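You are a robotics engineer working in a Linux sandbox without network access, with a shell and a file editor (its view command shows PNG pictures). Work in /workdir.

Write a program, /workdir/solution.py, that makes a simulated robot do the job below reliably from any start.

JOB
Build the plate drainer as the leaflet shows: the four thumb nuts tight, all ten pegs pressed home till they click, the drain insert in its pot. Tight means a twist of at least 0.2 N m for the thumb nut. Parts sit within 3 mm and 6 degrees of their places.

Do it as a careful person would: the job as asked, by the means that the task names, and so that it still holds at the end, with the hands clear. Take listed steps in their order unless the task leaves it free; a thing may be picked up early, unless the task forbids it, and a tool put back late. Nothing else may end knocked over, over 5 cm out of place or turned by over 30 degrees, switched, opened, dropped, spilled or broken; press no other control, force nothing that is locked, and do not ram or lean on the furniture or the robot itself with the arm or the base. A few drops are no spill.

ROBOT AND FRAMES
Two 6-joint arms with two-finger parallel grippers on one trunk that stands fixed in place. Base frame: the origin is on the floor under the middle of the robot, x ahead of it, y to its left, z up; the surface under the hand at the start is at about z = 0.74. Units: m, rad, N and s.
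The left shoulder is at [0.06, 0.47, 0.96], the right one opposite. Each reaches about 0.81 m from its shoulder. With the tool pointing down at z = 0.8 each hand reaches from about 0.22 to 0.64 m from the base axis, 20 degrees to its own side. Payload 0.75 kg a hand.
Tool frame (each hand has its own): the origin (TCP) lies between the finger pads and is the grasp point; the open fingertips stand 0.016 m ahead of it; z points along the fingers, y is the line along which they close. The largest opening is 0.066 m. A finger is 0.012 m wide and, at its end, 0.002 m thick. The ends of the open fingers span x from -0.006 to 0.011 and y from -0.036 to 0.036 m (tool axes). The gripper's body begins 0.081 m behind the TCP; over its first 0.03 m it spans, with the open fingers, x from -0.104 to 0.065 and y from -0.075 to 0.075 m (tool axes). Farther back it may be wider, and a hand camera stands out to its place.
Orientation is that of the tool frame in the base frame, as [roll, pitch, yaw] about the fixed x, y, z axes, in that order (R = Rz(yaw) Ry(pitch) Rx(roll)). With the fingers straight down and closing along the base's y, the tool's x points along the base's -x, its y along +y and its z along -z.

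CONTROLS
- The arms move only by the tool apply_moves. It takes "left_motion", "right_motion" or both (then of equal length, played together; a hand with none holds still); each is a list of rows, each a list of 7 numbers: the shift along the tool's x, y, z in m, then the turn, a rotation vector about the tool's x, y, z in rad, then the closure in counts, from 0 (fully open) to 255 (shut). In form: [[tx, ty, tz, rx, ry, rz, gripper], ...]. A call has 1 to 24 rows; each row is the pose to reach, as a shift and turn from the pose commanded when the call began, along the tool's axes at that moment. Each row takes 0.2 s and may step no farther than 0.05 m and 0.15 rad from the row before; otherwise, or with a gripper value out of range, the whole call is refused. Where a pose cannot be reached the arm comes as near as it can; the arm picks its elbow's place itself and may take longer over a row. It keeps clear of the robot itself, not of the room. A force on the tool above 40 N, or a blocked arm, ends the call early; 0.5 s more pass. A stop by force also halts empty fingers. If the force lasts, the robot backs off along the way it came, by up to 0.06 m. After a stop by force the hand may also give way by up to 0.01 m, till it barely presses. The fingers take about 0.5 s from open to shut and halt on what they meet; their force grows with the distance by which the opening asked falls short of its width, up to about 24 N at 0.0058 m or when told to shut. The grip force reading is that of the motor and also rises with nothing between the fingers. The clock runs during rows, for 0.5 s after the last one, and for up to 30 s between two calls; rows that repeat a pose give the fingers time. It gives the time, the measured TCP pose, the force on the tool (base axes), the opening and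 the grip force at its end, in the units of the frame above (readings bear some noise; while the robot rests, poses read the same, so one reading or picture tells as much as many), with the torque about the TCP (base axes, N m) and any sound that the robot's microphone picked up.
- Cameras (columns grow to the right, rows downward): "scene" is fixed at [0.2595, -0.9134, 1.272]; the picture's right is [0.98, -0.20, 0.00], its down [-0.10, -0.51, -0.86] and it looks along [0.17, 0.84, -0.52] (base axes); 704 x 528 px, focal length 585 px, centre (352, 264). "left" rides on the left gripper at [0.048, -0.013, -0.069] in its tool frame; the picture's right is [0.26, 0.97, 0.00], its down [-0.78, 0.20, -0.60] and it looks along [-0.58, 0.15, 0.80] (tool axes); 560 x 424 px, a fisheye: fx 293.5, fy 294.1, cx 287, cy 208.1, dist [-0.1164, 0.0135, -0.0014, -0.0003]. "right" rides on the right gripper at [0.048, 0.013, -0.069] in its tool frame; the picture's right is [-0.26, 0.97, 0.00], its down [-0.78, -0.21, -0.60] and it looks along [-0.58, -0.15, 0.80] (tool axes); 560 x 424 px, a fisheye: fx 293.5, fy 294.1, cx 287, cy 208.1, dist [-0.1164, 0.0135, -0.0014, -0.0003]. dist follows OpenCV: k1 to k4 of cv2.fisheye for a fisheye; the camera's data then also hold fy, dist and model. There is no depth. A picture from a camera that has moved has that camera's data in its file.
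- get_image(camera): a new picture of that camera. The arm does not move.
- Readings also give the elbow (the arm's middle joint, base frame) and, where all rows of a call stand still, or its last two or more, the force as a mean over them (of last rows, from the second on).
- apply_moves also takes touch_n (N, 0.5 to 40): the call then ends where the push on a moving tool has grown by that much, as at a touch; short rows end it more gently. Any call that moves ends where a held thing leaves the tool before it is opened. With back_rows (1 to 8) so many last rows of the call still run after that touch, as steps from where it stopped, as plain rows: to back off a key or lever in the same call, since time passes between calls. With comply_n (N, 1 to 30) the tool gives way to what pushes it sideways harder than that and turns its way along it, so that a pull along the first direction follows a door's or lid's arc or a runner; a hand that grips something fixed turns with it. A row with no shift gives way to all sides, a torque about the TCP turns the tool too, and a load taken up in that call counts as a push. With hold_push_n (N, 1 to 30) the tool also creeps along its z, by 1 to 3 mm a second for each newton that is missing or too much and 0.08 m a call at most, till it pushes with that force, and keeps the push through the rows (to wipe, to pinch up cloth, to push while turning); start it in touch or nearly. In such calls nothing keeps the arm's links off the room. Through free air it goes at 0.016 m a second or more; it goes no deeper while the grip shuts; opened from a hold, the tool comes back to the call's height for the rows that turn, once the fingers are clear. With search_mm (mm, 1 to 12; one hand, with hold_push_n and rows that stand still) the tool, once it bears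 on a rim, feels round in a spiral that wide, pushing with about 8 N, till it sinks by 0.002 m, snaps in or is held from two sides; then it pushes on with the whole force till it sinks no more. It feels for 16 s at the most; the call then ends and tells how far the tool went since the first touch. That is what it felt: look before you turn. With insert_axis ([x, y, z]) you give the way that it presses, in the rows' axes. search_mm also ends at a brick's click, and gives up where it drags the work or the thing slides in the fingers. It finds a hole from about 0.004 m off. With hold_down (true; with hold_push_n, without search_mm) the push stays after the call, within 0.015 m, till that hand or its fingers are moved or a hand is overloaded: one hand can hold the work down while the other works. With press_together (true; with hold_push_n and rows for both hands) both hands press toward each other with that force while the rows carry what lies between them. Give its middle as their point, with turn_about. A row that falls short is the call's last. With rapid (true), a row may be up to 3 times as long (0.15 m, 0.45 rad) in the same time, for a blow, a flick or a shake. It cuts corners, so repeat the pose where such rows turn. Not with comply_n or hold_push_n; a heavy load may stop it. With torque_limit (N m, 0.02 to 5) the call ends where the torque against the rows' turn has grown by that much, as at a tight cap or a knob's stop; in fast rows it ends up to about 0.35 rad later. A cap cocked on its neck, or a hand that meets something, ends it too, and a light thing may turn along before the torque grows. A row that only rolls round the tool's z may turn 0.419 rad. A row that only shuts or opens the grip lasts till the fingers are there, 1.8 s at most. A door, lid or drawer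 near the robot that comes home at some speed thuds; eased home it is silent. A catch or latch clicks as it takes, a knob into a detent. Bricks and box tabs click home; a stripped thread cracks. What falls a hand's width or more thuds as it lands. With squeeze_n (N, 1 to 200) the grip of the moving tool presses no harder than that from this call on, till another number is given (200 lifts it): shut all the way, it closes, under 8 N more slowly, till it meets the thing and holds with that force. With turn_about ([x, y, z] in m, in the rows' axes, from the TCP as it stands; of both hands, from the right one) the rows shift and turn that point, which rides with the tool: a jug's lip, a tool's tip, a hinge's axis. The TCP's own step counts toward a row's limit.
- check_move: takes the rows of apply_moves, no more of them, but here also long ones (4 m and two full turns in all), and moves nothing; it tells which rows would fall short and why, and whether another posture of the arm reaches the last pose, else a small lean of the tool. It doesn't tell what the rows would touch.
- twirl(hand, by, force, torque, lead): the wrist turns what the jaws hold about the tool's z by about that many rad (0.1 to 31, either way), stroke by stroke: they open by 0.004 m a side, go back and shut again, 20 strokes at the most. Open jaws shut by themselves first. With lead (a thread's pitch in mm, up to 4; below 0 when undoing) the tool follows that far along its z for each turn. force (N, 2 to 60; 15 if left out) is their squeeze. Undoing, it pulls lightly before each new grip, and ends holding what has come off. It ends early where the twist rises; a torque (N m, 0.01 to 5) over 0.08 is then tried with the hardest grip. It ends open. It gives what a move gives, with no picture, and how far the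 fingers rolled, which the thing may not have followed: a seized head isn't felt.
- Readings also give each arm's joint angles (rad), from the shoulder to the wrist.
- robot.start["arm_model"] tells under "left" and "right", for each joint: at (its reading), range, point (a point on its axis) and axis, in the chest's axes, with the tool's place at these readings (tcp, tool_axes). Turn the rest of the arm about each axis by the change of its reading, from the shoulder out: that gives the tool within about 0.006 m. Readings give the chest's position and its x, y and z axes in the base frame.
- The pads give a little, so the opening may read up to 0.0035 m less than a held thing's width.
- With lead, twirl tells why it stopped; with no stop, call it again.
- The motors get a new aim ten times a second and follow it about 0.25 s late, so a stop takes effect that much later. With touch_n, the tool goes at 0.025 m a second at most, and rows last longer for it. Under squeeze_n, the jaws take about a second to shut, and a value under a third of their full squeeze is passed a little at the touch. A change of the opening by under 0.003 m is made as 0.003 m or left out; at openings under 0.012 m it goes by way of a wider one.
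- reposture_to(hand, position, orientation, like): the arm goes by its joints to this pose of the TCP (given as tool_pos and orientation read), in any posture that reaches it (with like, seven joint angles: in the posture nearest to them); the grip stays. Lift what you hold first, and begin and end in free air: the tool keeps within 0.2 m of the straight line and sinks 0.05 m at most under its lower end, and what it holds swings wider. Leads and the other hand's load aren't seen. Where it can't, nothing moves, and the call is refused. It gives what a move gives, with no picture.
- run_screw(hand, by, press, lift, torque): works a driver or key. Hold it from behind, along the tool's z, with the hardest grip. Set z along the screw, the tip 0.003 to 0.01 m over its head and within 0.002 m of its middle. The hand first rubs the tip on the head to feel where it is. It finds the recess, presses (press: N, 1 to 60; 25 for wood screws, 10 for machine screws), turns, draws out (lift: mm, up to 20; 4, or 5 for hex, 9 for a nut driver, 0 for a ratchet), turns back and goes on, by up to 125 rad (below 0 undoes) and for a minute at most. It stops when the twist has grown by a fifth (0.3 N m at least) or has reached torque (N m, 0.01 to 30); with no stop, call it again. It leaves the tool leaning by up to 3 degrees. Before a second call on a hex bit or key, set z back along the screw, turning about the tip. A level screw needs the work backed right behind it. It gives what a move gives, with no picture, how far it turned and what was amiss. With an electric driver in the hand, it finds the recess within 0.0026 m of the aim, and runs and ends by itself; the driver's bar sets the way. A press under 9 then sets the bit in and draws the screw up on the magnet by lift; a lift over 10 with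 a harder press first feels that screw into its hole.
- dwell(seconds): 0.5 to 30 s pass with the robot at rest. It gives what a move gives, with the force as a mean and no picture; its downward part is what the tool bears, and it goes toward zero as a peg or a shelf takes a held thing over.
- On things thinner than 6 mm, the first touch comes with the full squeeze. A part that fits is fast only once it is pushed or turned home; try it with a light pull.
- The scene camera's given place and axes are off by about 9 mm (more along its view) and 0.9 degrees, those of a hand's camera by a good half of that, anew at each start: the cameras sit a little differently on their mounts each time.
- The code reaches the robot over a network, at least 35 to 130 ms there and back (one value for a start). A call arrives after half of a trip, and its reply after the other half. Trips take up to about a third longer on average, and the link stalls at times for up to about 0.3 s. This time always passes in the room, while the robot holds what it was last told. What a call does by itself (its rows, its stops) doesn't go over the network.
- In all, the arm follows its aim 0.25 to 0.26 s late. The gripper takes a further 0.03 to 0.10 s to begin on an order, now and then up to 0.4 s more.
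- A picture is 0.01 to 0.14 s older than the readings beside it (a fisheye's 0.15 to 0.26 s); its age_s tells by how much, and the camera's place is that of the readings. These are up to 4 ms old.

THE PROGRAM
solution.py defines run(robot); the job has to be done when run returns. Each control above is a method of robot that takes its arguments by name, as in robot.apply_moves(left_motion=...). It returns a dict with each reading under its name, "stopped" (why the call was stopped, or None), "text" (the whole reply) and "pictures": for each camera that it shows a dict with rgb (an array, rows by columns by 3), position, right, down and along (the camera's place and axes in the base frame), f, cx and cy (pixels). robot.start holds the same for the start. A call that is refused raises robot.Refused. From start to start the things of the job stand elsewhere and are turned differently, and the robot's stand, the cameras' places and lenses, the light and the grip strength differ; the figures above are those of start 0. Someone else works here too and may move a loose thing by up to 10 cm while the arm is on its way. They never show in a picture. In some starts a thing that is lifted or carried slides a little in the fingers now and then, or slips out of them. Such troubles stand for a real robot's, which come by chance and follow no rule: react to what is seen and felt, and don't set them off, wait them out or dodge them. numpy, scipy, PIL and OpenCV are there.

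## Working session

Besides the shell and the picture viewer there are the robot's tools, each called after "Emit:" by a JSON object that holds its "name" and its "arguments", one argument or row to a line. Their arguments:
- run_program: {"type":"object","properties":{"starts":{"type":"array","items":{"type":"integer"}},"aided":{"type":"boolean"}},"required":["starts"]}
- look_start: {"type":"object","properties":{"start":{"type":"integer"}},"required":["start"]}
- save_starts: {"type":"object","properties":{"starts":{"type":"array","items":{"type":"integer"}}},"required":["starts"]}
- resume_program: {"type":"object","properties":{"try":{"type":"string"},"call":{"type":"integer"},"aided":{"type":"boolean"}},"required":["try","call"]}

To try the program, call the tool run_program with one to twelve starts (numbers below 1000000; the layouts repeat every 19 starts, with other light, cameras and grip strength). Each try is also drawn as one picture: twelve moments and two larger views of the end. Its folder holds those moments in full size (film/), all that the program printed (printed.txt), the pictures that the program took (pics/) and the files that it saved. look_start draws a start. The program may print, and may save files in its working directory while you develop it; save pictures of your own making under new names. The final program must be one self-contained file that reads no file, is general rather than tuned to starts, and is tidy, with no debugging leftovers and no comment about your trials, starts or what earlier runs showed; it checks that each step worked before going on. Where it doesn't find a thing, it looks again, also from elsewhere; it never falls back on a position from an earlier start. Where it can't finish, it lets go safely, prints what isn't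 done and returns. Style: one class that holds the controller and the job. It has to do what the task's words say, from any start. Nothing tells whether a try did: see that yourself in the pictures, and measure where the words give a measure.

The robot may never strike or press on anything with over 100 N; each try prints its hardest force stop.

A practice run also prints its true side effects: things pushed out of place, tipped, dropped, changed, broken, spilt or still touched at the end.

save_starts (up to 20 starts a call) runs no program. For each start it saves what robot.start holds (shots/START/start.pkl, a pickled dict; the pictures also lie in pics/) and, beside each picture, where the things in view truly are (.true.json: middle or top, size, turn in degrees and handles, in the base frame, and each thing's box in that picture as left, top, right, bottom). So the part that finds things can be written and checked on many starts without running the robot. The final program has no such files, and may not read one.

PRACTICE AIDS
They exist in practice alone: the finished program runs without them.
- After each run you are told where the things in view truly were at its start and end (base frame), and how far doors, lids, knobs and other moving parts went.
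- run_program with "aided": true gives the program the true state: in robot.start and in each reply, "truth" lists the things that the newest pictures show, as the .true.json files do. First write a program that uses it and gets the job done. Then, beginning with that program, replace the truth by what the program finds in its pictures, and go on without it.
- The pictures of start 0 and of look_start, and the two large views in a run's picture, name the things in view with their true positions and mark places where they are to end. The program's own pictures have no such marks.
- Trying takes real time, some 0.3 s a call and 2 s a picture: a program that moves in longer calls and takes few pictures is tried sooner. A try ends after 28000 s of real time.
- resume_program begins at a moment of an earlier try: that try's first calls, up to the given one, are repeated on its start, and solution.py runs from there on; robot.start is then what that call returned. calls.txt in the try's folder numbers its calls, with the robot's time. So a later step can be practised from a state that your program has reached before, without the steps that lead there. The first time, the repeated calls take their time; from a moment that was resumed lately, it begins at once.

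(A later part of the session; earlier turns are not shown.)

```bash
cd /workdir; ls; ls src dev; wc -l src/*.py dev/*.py
```

```text
dev
pics
py
runs
shots
solution.py
src
start0
v
dev:
__pycache__
ba0.pkl
ba0.py
cache
cal.py
ctl.py
data.py
det.py
ex1.py
fit0.pkl
fit0.py
fr.pkl
jl.py
kin.py
lib0.py
lm.py
mark_a.pkl
mark_b.pkl
mkcache.py
old_geo.py
plot.py
rl.py
sheet.py
truth.py
vt.py

src:
a_geo.py
b_shape.py
c_vision.py
  136 src/a_geo.py
  107 src/b_shape.py
  325 src/c_vision.py
   49 dev/ba0.py
   64 dev/cal.py
   86 dev/ctl.py
   32 dev/data.py
   21 dev/det.py
   77 dev/ex1.py
   17 dev/fit0.py
   11 dev/jl.py
   21 dev/kin.py
   60 dev/lib0.py
   35 dev/lm.py
    9 dev/mkcache.py
  134 dev/old_geo.py
   12 dev/plot.py
    8 dev/rl.py
   20 dev/sheet.py
   10 dev/truth.py
   66 dev/vt.py
 1300 total
```

```bash
cd /workdir; cat src/a_geo.py src/b_shape.py
```

```text
"""Builds the plate drainer: bearers, rails, thumb nuts, pegs, pot and insert.

Every part has a small model of convex pieces whose outlines are fitted to the
hand cameras' pictures. The drainer's base doubles as the target on which both
arms are calibrated.
"""
from types import SimpleNamespace as Record

import cv2
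import numpy as np
from scipy.optimize import least_squares
from scipy.spatial import ConvexHull
from scipy.spatial.transform import Rotation

TABLE = 0.74
UP = np.array([0.0, 0.0, 1.0])
DOWN = np.diag([-1.0, 1.0, -1.0])


# ---------------------------------------------------------------- geometry

def rot(vector):
    return cv2.Rodrigues(np.asarray(vector, float))[0]


def rotvec(matrix):
    return Rotation.from_matrix(matrix[:3, :3]).as_rotvec()


def frame(position=(0, 0, 0), axes=None):
    pose = np.eye(4)
    pose[:3, 3] = position
    if axes is not None:
        pose[:3, :3] = axes
    return pose


def shift(x=0.0, y=0.0, z=0.0):
    return frame((x, y, z))


def spin(x=0.0, y=0.0, z=0.0):
    return frame(axes=rot((x, y, z)))


def twist(six):
    return frame(six[:3], rot(six[3:6]))


def inverse(pose):
    return frame(-pose[:3, :3].T @ pose[:3, 3], pose[:3, :3].T)


def carry(pose, points):
    return np.asarray(points) @ pose[:3, :3].T + pose[:3, 3]


def nudged(pose, six):
    """The pose shifted, and turned about its own origin, along the outer axes."""
    return frame(pose[:3, 3] + six[:3], rot(six[3:6]) @ pose[:3, :3])


def gap(start, end):
    """The nudge that takes one pose to another."""
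    return np.r_[end[:3, 3] - start[:3, 3], rotvec(end[:3, :3] @ start[:3, :3].T)]


def size(vectors):
    return np.sqrt(np.sum(np.square(vectors), axis=-1))


def unit(vectors):
    return vectors / (size(vectors)[..., None] + 1e-12)


def heading(vector):
    return np.arctan2(vector[1], vector[0])


def wrap(angle, period=2 * np.pi):
    return (angle + period / 2) % period - period / 2


def lean(pose):
    """The angle between a pose's z axis and the vertical, whichever way up."""
    return np.arccos(min(1.0, abs(pose[2, 2])))


def pointing(yaw, tilt=0.0, toward=None):
    """Tool axes: fingers down, camera facing along yaw, tips swung out toward a heading."""
    toward = yaw if toward is None else toward
    return rot(np.array([np.sin(toward), -np.cos(toward), 0]) * tilt) @ rot(UP * yaw) @ DOWN


def squared(rows):
    """The rotation nearest to three given axes."""
    left, _, right = np.linalg.svd(np.array(rows, float).T)
    return left @ right


# ---------------------------------------------------------------- kinematics

UPPER_ARM, FOREARM, HAND = 0.3059, 0.3, 0.2
CROOK = np.arctan2(0.0595, 0.3)


def turns(axis, angles):
    return Rotation.from_rotvec(np.outer(angles, np.eye(3)[axis])).as_matrix()


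def forward(joints):
    """Tool poses about the shoulder, one for each row of joint angles."""
    waist, shoulder, elbow, forearm, wrist, roll = np.atleast_2d(joints).T
    upper = turns(2, waist) @ turns(1, shoulder + CROOK)
    lower = turns(2, waist) @ turns(1, shoulder + elbow)
    poses = np.tile(np.eye(4), (len(waist), 1, 1))
    poses[:, :3, :3] = lower @ turns(2, forearm) @ turns(1, wrist) @ turns(2, roll)
    poses[:, :3, 3] = UPPER_ARM * upper[..., 2] + FOREARM * lower[..., 2] + HAND * poses[:, :3, 2]
    return poses


def backward(poses):
    """Joint angles for tool poses about the shoulder, and how far out each puts the wrist."""
    poses = np.reshape(poses, (-1, 4, 4))
    centre = poses[:, :3, 3] - HAND * poses[:, :3, 2]
    stretch = size(centre)
    bend = np.arccos(np.clip((stretch ** 2 - UPPER_ARM ** 2 - FOREARM ** 2)
                             / (2 * UPPER_ARM * FOREARM), -1, 1))
    upper = (np.arctan2(size(centre[:, :2]), centre[:, 2])
             - np.arctan2(FOREARM * np.sin(bend), UPPER_ARM + FOREARM * np.cos(bend)))
    waist = np.arctan2(centre[:, 1], centre[:, 0])
    rest = (turns(2, waist) @ turns(1, upper + bend)).transpose(0, 2, 1) @ poses[:, :3, :3]
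    return np.c_[waist, upper - CROOK, bend + CROOK, np.arctan2(rest[:, 1, 2], rest[:, 0, 2]),
                 np.arccos(np.clip(rest[:, 2, 2], -1, 1)),
                 np.arctan2(rest[:, 2, 1], -rest[:, 2, 0])], stretch


# ---------------------------------------------------------------- shapes

STUDS = [(u, v) for u in (-0.1415, 0.0665) for v in (0.045, -0.045)]
STUD_TOP = 0.049
RING = 0.1265
PEG_HOLES = [0.032 * k for k in range(-2, 3)]


def circle(radius, z, x=0.0, y=0.0, count=20):
    angles = np.arange(count) * 2 * np.pi / count
    radius /= np.sqrt(np.cos(np.pi / count))
    return np.c_[x + radius * np.cos(angles), y + radius * np.sin(angles), np.full(count, z)]


def drum(radius, low, high, x=0.0, y=0.0):
    return np.r_[circle(radius, low, x, y), circle(radius, high, x, y)]


def block(length, width, height, centre=(0, 0, 0)):
    return np.array([[x, y, z] for x in (-length, length) for y in (-width, width)
                     for z in (-height, height)]) / 2 + centre


def piece(points, look=None, weight=1.0, facing=0, solid=True):
    """A convex piece. One with a facing is a flat mark, seen only from that side along z."""
    return Record(points=np.array(points, float), look=look, weight=weight, facing=facing,
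                  solid=solid and not facing)


def base_shape():
    """The origin is on the table under the middle; x runs toward the pot's ring."""
    tray = [circle(0.0122, z, x * 0.1553, y * 0.0726, 16)
            for x in (-1, 1) for y in (-1, 1) for z in (0.005, 0.0152)]
    return ([piece(np.vstack(tray), "grey", solid=False),
             piece(circle(0.0322, 0.0168, RING, count=32), "bright", 0.3, 1),
             piece(circle(0.0285, 0.0168, RING, count=32), "hole", 0.3, 1),
             piece(block(0.328, 0.163, 0.006, (0, 0, 0.003))), piece(drum(0.032, 0, 0.0168, RING))]
            + [piece(drum(0.003, 0.036, 0.0475, u, v), "bright") for u, v in STUDS]
            + [piece(block(0.33, 0.004, 0.015, (0, side * 0.083, 0.0075))) for side in (-1, 1)]
            + [piece(block(0.004, 0.16, 0.015, (side * 0.1655, 0, 0.0075))) for side in (-1, 1)])


def bar_shape(length, width, height, stud_holes, peg_holes=()):
    return ([piece(block(length, width, height), "wood", 0.5)]
            + [piece(circle(0.003, side * height / 2, x), "hole", facing=side)
               for x in (-stud_holes, stud_holes) for side in (1, -1)]
            + [piece(circle(0.0045, height / 2, x), "hole", facing=1) for x in peg_holes])


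def peg_shape():
    dome = [circle(0.0058 * np.cos(a), 0.0365 + 0.006 * np.sin(a), count=12) for a in (0, 0.5, 1, 1.4)]
    return [piece(np.vstack([circle(0.0058, 0.025)] + dome), "green"),
            piece(drum(0.0046, -0.0415, 0.025), "any", 0.3)]


def finger_shape(opening):
    """Both fingers in the tool's frame: blade, knuckle and root."""
    blade = np.array([[9.0, 0.65, 16.5], [-0.7, 0.05, 15.1], [19.9, 25.5, -38.5],
                      [-23.9, 6.45, -49.6], [17.2, 7.0, -38.5]])
    knuckle = drum(10.0, 5.5, 26.5, 18.2, -50.5)[:, [0, 2, 1]]
    root = np.array([[x, y, z] for y in (5.5, 27.0)
                     for x, z in ((25.0, -52.0), (-23.0, -46.0), (-33.0, -66.0), (21.0, -66.0))])
    return [piece((points / 1000 + [0, opening / 2, 0]) * [1, side, 1], look)
            for side in (-1, 1) for points, look in ((blade, "grey"), (knuckle, None), (root, None))]


def skin(parts, spacing):
    """Points all over the surface of the solid pieces."""
    cloud = []
    for part in (part for part in parts if part.solid):
        low, high = part.points.min(0), part.points.max(0)
        counts = np.ceil((high - low) / spacing).astype(int) + 1
        grid = np.stack(np.meshgrid(*map(np.linspace, low, high, counts)), -1).reshape(-1, 3)
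        faces = ConvexHull(part.points).equations
        depth = (grid @ faces[:, :3].T + faces[:, 3]).max(1)
        cloud += [grid[(depth < 1e-6) & (depth > -0.9 * spacing)], part.points]
    return np.vstack(cloud)


SHAPES = {
    "base": base_shape(),
    "board": [piece(block(0.32, 0.2, 0.01), "any")],
    "bearer": bar_shape(0.128, 0.026, 0.016, 0.045),
    "rail": bar_shape(0.240, 0.028, 0.018, 0.104, PEG_HOLES),
    "nut": [piece(drum(0.0128, -0.003, 0.007), "green"), piece(drum(0.0075, -0.007, -0.003), "green", 0.3),
            piece(circle(0.0027, 0.007), "hole", facing=1)],
    "peg": peg_shape(),
    "pot": [piece(np.r_[circle(0.0275, -0.04), circle(0.028, 0.04)], "green"),
            piece(circle(0.0249, 0.04), "hole", facing=1)],
    "insert": [piece(drum(0.0244, -0.05, -0.047), "white"), piece(drum(0.0035, -0.04, 0.036), "white"),
               piece(drum(0.0076, 0.036, 0.049), "white")],
}
SKINS = {kind: skin(parts, 0.002) for kind, parts in SHAPES.items()}
ROUND = ("nut", "peg", "pot", "insert")


def underside(kind, pose):
    """The height of a part's lowest point."""
    return min(carry(pose, part.points)[:, 2].min() for part in SHAPES[kind])


def resting(kind, position, axes, level):
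    """The pose, so turned and over that place, in which a part just touches a level."""
    pose = frame((position[0], position[1], 0), axes)
    return shift(z=level - underside(kind, pose)) @ pose
```

```bash
cd /workdir; cat src/c_vision.py
```

```text
# ---------------------------------------------------------------- pictures

# Per look: the colour mix whose step locates an edge, and the log-colour mix
# in which the inside has to exceed the outside, with the excess that is enough.
LOOKS = {
    "grey": ((-1, 0, 1), (-1, 0, 1), 0.15),
    "white": (None, (-1, 0, 1), 0.10),
    "green": ((-1, 1, 0), (-1, 1, 0), 0.12),
    "hole": ((-1, 0, 0), (-1, 0, 0), 0.20),
    "bright": ((0.3, 0.3, 0.4), (0, 0, 1), 0.20),
    "wood": (None, (1, 0, -1), 0.10),
    "any": (None, None, 0),
}


def pixels(lens, points):
    """Where points in a fisheye camera's frame fall in its picture."""
    off_axis = np.hypot(points[..., 0], points[..., 1]) + 1e-12
    angle = np.minimum(np.arctan2(off_axis, points[..., 2]), 1.5)
    square = angle * angle
    k = lens["dist"]
    scale = angle * (1 + square * (k[0] + square * (k[1] + square * (k[2] + square * k[3]))))
    scale /= off_axis
    return np.stack([lens["cx"] + lens["f"] * scale * points[..., 0],
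                     lens["cy"] + lens["fy"] * scale * points[..., 1]], -1)


def sample(image, places, border=0):
    return cv2.remap(image, places.astype(np.float32), None, cv2.INTER_LINEAR,
                     borderMode=cv2.BORDER_CONSTANT, borderValue=border)


def outline(part, seen_from, spacing):
    """Points along a piece's silhouette in the camera's frame, with outward normals."""
    corners = carry(seen_from, part.points)
    ranges = size(corners)
    sights = corners / ranges[:, None]
    middle = unit(sights.mean(0))
    across = unit(np.array([middle[2], 0, -middle[0]]))
    plane = sights @ np.c_[across, np.cross(middle, across)]
    plane /= np.maximum(sights @ middle, 0.05)[:, None]
    first = cv2.convexHull(plane.astype(np.float32), returnPoints=False)[:, 0]
    second = np.roll(first, -1)
    lengths = size(sights[second] - sights[first]) + 1e-9
    ends = np.cumsum(lengths)
    count = int(np.clip(ends[-1] / spacing, 12, 240))
    along = (np.arange(count) + 0.5) * ends[-1] / count
    side = np.searchsorted(ends, along)
    rest = (ends[side] - along) / lengths[side]
    first, second = first[side], second[side]
    near, far = rest / ranges[first], (1 - rest) / ranges[second]
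    points = (near[:, None] * corners[first] + far[:, None] * corners[second])
    normals = unit(np.cross(sights[first], sights[second]))
    return points / (near + far)[:, None], -normals * np.sign(normals @ middle)[:, None]


def paint(image, lens, seen_from, part, value, margin=2):
    """Fills a piece's silhouette."""
    if carry(seen_from, part.points)[:, 2].max() > 0:
        points, normals = outline(part, seen_from, 0.02)
        border = pixels(lens, unit(points) + normals * margin / lens["f"])
        cv2.fillPoly(image, [np.round(border).astype(np.int32)], float(value))


def cover_up(view, things):
    """Marks where things lie in a view, each piece by the height of its top."""
    view.cover = view.hand.copy()
    layers = [(carry(thing.pose, part.points)[:, 2].max(), inverse(view.camera) @ thing.pose, part)
              for thing in things for part in SHAPES[thing.kind] if part.solid]
    for top, seen_from, part in sorted(layers, key=lambda layer: layer[0]):
        paint(view.cover, view.lens, seen_from, part, top)
    np.maximum(view.cover, view.hand, out=view.cover)


def edge_profiles(view, parts, pose, reach):
    """How much like its edge the picture looks across each visible point of the outline."""
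    seen_from = inverse(view.camera) @ pose
    focal = view.lens["f"]
    steps = np.arange(-reach - 3, reach + 4) / focal
    found = []
    for index, part in enumerate(parts):
        if not part.look:
            continue
        if part.facing:
            centre = carry(seen_from, part.points.mean(0))
            if -part.facing * unit(centre) @ seen_from[:3, 2] < 0.25:
                continue
        points, normals = outline(part, seen_from, 4 / focal)
        world = carry(view.camera, points)
        sights = unit(points)
        places = pixels(view.lens, sights[:, None] + steps[:, None] * normals[:, None])
        cover = sample(view.cover, places, 9.0)
        shown = cover[:, reach + 3] < world[:, 2] + 0.004
        if not shown.any():
            continue
        colour = sample(view.rgb, places[shown])
        sums = np.cumsum(np.pad(colour, ((0, 0), (1, 0), (0, 0))), 1)
        inside, outside = (sums[:, 3:-4] - sums[:, :-7]) / 3, (sums[:, 7:] - sums[:, 4:-3]) / 3
        drop = colour[:, 2:-4] - colour[:, 4:-2]
        locate, test, enough = LOOKS[part.look]
        strength = size(drop) / 1.7 if locate is None else np.maximum(drop @ locate, 0)
        strength /= (inside + outside).mean(-1) / 2 + 15
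        if test is not None:
            strength *= np.clip(np.log((inside + 6) / (outside + 6)) @ test / enough, 0, 1)
        strength *= cover[shown][:, 3:-3] < 5
        turned = normals[shown] @ view.camera[:3, :3].T * (focal / size(points[shown]))[:, None]
        slopes = np.c_[turned, np.cross(world[shown] - pose[:3, 3], turned)]
        found.append((strength, slopes, np.full(len(slopes), part.weight),
                      np.full(len(slopes), index), places[shown][:, 3:-3]))
    return found


def best_edges(strength, expected, spread):
    """Per profile, the strongest edge near the expected offset: its offset and its certainty."""
    reach = strength.shape[1] // 2
    offsets = np.arange(-reach + 1, reach)
    before, here, after = strength[:, :-2], strength[:, 1:-1], strength[:, 2:]
    peaks = here * ((here >= before) & (here > after))
    best = np.argmax(peaks * np.exp(-0.5 * ((offsets - expected[:, None]) / spread) ** 2), 1)
    rows = np.arange(len(best))
    before, here, after = before[rows, best], here[rows, best], after[rows, best]
    fine = np.clip(0.5 * (after - before) / np.maximum(2 * here - before - after, 1e-6), -0.5, 0.5)
    peak = peaks[rows, best]
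    return offsets[best] + fine, peak ** 2 / (peak ** 2 + 0.05 ** 2)


def fit(parts, pose, views, doubt, reaches=(10, 6, 4)):
    """Fits a shape's pose to the edges in some views, from a guess with the given doubt."""
    guess, prior = pose, np.diag(1 / np.square(doubt))
    result = Record(pose=pose, score=0.0, count=0, info=prior, scores=np.zeros(len(parts)))
    for stage, reach in enumerate(reaches):
        found = [row for view in views for row in edge_profiles(view, parts, pose, reach)]
        if not found:
            return result
        strength, slopes, weight, index, places = (np.concatenate(column) for column in zip(*found))
        step, earlier = np.zeros(6), gap(guess, pose)
        last = stage == len(reaches) - 1
        for spread in np.geomspace(reach * 0.7, 1.5 if last else reach * 0.3, 5):
            offset, certainty = best_edges(strength, slopes @ step, spread)
            for _ in range(2):
                miss = offset - slopes @ step
                trust = weight * certainty / (1 + (2 * miss / spread) ** 2) ** 2 / spread ** 2
                info = slopes.T * trust @ slopes
                step = np.linalg.solve(info + prior, slopes.T @ (trust * offset) - prior @ earlier)
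        pose = nudged(pose, step)
    miss = offset - slopes @ step
    match = certainty * np.exp(-0.5 * (miss / 1.2) ** 2)
    counts = np.bincount(index, minlength=len(parts))
    return Record(pose=pose, score=match @ weight / weight.sum(), count=len(match), info=info + prior,
                  scores=np.bincount(index, match, len(parts)) / np.maximum(counts, 1),
                  places=places, offset=offset, miss=miss, match=match, index=index, trust=trust)


def flatten(view, image, height, xs, ys):
    """A picture as seen from straight above, on a level plane; rows run along x."""
    grid = np.stack(np.broadcast_arrays(xs[:, None], ys[None, :], height), -1)
    places = pixels(view.lens, carry(inverse(view.camera), grid))
    return sample(image, places), sample(view.cover, places, 9.0) < height


def tint(view, mix):
    return (np.log(view.rgb + 6) @ np.float32(mix)).astype(np.float32)


def box_kernel(length, width, yaw, cell, span):
    reach = np.arange(-span, span + 1) * cell
    along = reach[:, None] * np.cos(yaw) + reach * np.sin(yaw)
    across = reach * np.cos(yaw) - reach[:, None] * np.sin(yaw)
    kernel = (np.clip((length / 2 - np.abs(along)) / cell + 0.5, 0, 1)
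              * np.clip((width / 2 - np.abs(across)) / cell + 0.5, 0, 1))
    return kernel.astype(np.float32)


def under(image, kernel):
    return cv2.filter2D(image.astype(np.float32), -1, kernel, borderType=cv2.BORDER_CONSTANT)


def spot_base(view, around, span, swing):
    """The likeliest level pose of the grey base on the wooden top, near a guess."""
    cell = 0.004
    steps = np.arange(-0.2 - span, 0.2 + span, cell)
    xs, ys = around[0, 3] + steps, around[1, 3] + steps
    warmth, shown = flatten(view, tint(view, (1, 0, -1)), TABLE + 0.008, xs, ys)
    if shown.sum() < 500:
        return None
    grey = np.clip(np.percentile(warmth[shown], 75) - warmth - 0.15, 0, 0.3) * shown
    near = (np.abs(steps) < span)[:, None] & (np.abs(steps) < span)
    best, place = 0.08, None
    for yaw in heading(around[:, 0]) + np.arange(-swing, swing + 0.01, 0.04):
        inner, edge, outer = (box_kernel(0.335 + more, 0.170 + more, yaw, cell, 52)
                              for more in (-0.05, 0, 0.035))
        means = [under(grey, band) / (under(shown, band) + 0.15 * band.sum())
                 for band in (edge - 0.8 * inner, outer - edge)]
        score = (means[0] - means[1]) * near
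        i, j = np.unravel_index(score.argmax(), score.shape)
        if score[i, j] > best:
            best, place = score[i, j], frame((xs[i], ys[j], TABLE), rot(UP * yaw))
    return place


def find_fingers(views, mount):
    """Where the open fingers are seen, against where the camera's given mount would put them."""
    stack = np.array([view.rgb for view in views])
    warmth = np.square(np.maximum(stack[..., :1] - stack[..., 2:], 1))
    steady = [Record(lens=views[0].lens, rgb=(stack * warmth).sum(0) / warmth.sum(0), camera=mount,
                     cover=np.maximum(views[0].blank, -0.034))]
    parts, doubt = finger_shape(0.066), [0.008] * 3 + [0.006] * 3
    tries = [fit(parts, shift(x, y, z), steady, doubt, (16, 8, 4))
             for x in (-0.007, 0, 0.007) for y in (-0.004, 0.004) for z in (-0.007, 0, 0.007)]
    return max(tries, key=lambda found: found.score)


# ---------------------------------------------------------------- finding things

CELL = 0.003
XS, YS = np.arange(0.15, 0.85, CELL), np.arange(-0.72, 0.72, CELL)
WARM, GREEN, COOL, PALE = (1, 0, -1), (-0.8, 1, -0.2), (-1, 0, 1), (-1, 1, 0)

# How things stand out from above: kind, tint, height, length, width, band round it, contrast.
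SIGNS = [
    ("pot", GREEN, 0.785, 0.046, 0.046, 0.020, 0.08),
    ("peg", GREEN, 0.827, 0.009, 0.009, 0.008, 0.06),
    ("nut", GREEN, 0.753, 0.018, 0.018, 0.012, 0.06),
    ("peg", GREEN, 0.752, 0.011, 0.011, 0.008, 0.06),
    ("rail", WARM, 0.759, 0.240, 0.028, 0.010, 0.06),
    ("bearer", WARM, 0.755, 0.128, 0.024, 0.010, 0.06),
    ("insert", COOL, 0.750, 0.040, 0.040, 0.015, 0.06),
    ("insert", COOL, 0.756, 0.100, 0.012, 0.015, 0.05),
    ("board", PALE, 0.750, 0.320, 0.200, 0.020, 0.02),
]


def top_view(views, mix, height):
    """The tint of a level plane as all views together show it, and where it is shown."""
    total, weights = np.zeros((2, len(XS), len(YS)), np.float32)
    for view in views:
        x, y, z = view.camera[:3, 3]
        rows, columns = np.abs(XS - x) < 0.42, np.abs(YS - y) < 0.42
        image, shown = flatten(view, tint(view, mix), height, XS[rows], YS[columns])
        ranges = (XS[rows, None] - x) ** 2 + (YS[columns] - y) ** 2 + (z - height) ** 2
        weight = shown * (z - height) ** 2 / ranges ** 2 * (ranges < 0.25)
        total[np.ix_(rows, columns)] += weight * image
        weights[np.ix_(rows, columns)] += weight
    return total / (weights + 1e-3), weights > 0.5


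def patches(image, shown, length, width, band, contrast, count):
    """Places and headings of the oblong patches that stand out most from their surroundings."""
    best, headings = np.zeros(image.shape), np.zeros(image.shape)
    span = int((np.hypot(length, width) / 2 + 2 * band) / CELL)
    for yaw in np.arange(0, np.pi, 0.012 / length) if length > width else [0.0]:
        inner, outer = (box_kernel(length + more, width + more, yaw, CELL, span) for more in (0, 2 * band))
        (inside, seen), (around, _) = ((under(image * shown, kernel) / (area + 1e-3), area / kernel.sum())
                                       for kernel in (inner, outer - inner) for area in [under(shown, kernel)])
        score = (inside - around) * np.clip(2 * seen - 0.4, 0, 1) * (_ > 0.15)
        headings[score > best] = yaw
        np.maximum(best, score, out=best)
    found = []
    while len(found) < count and best.max() > contrast:
        i, j = np.unravel_index(best.argmax(), best.shape)
        found.append((XS[i], YS[j], headings[i, j]))
        along = (XS[:, None] - XS[i]) * np.cos(headings[i, j]) + (YS - YS[j]) * np.sin(headings[i, j])
        across = (YS - YS[j]) * np.cos(headings[i, j]) - (XS[:, None] - XS[i]) * np.sin(headings[i, j])
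        best[(np.abs(along) < 0.7 * length + 0.005) & (np.abs(across) < 0.7 * width + 0.005)] = 0
    return found


def postures(kind, x, y, yaw, height):
    """Ways in which a part may lie at a patch, the usual ones first, each with a handicap."""
    facing = rot(UP * yaw)
    if kind in ("bearer", "rail"):
        return [(frame((x, y, height + dz), facing @ rot((roll, pitch, 0))), handicap)
                for roll, pitch, dz, handicap in
                [(0, 0, -0.005, 0), (0, 0, 0.002, 0), (0, 0.12, 0, 0), (0, -0.12, 0, 0), (0.4, 0, 0, 0.01),
                 (-0.4, 0, 0, 0.01), (np.pi / 2, 0, 0, 0.03), (-np.pi / 2, 0, 0, 0.03)]]
    if kind == "board":
        return [(frame((x, y, TABLE + 0.005), facing), 0)]
    if kind == "insert" and height > 0.753:
        return [(frame((x, y, 0.758), facing @ rot(UP * end) @ rot((0, 1.75, 0))), 0) for end in (0, np.pi)]
    if kind == "peg" and height < 0.8:
        return [(frame((x, y, height), rot(UP * a) @ rot((0, np.pi / 2, 0))) @ shift(z=-0.034), 0)
                for a in np.arange(0, 6.2, np.pi / 12)]
    seen_at = {"insert": -0.048, "peg": 0.034, "nut": 0.002, "pot": 0.0}[kind]
    tilts = {"nut": (0.7, np.pi / 2), "peg": ()}.get(kind, (0.25,))
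    return [(frame((x, y, height), rot(tilt * np.array([np.cos(a), np.sin(a), 0]))) @ shift(z=-seen_at),
             0.03 * (tilt > 0))
            for tilt in (0,) + tilts for a in (np.arange(0, 6.2, np.pi / 4) if tilt else [0])]


def views_of(views, point, count):
    """The views that show a point from nearest."""
    shown = []
    for view in views:
        seen = carry(inverse(view.camera), point)
        if seen[2] > 0 and sample(view.cover, pixels(view.lens, seen)[None, None], 9.0)[0, 0] < point[2] + 0.02:
            shown.append(view)
    return sorted(shown, key=lambda view: size(view.camera[:3, 3] - point))[:count]


def discover(kind, count, views, known):
    """Up to so many new things of a kind, given those that are known."""
    found = []
    for _, mix, height, length, width, band, contrast in (sign for sign in SIGNS if sign[0] == kind):
        if len(found) >= count:
            break
        for view in views:
            cover_up(view, known + found)
        tries = []
        for x, y, yaw in patches(*top_view(views, mix, height), length, width, band, contrast, count + 3):
            near = views_of(views, np.array([x, y, height]), 5)
            tilt = {"board": 0.002, "peg": 0.03, "rail": 0.1}.get(kind, 0.2)
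            doubt = [0.006, 0.006, 0.002 if kind == "board" else 0.005, tilt, tilt, 0.1]
            fits = [(fit(SHAPES[kind], guess, near, doubt, (9, 5, 4)), handicap)
                    for guess, handicap in postures(kind, x, y, yaw, height)]
            tries.append(max(fits, key=lambda pair: pair[0].score - pair[1])[0])
        for best in sorted(tries, key=lambda result: -result.score):
            LOG.append((kind, best.score, best.count, best.pose))
            apart = all(size(best.pose[:3, 3] - other.pose[:3, 3]) > 0.013 for other in known + found
                        if other.kind not in ("base", "board"))
            if (len(found) < count and apart and best.score > 0.4 and best.count > 20
                    and underside(kind, best.pose) > TABLE - 0.006):
                found.append(Record(kind=kind, pose=best.pose, seat=None, score=best.score))
    return found
```

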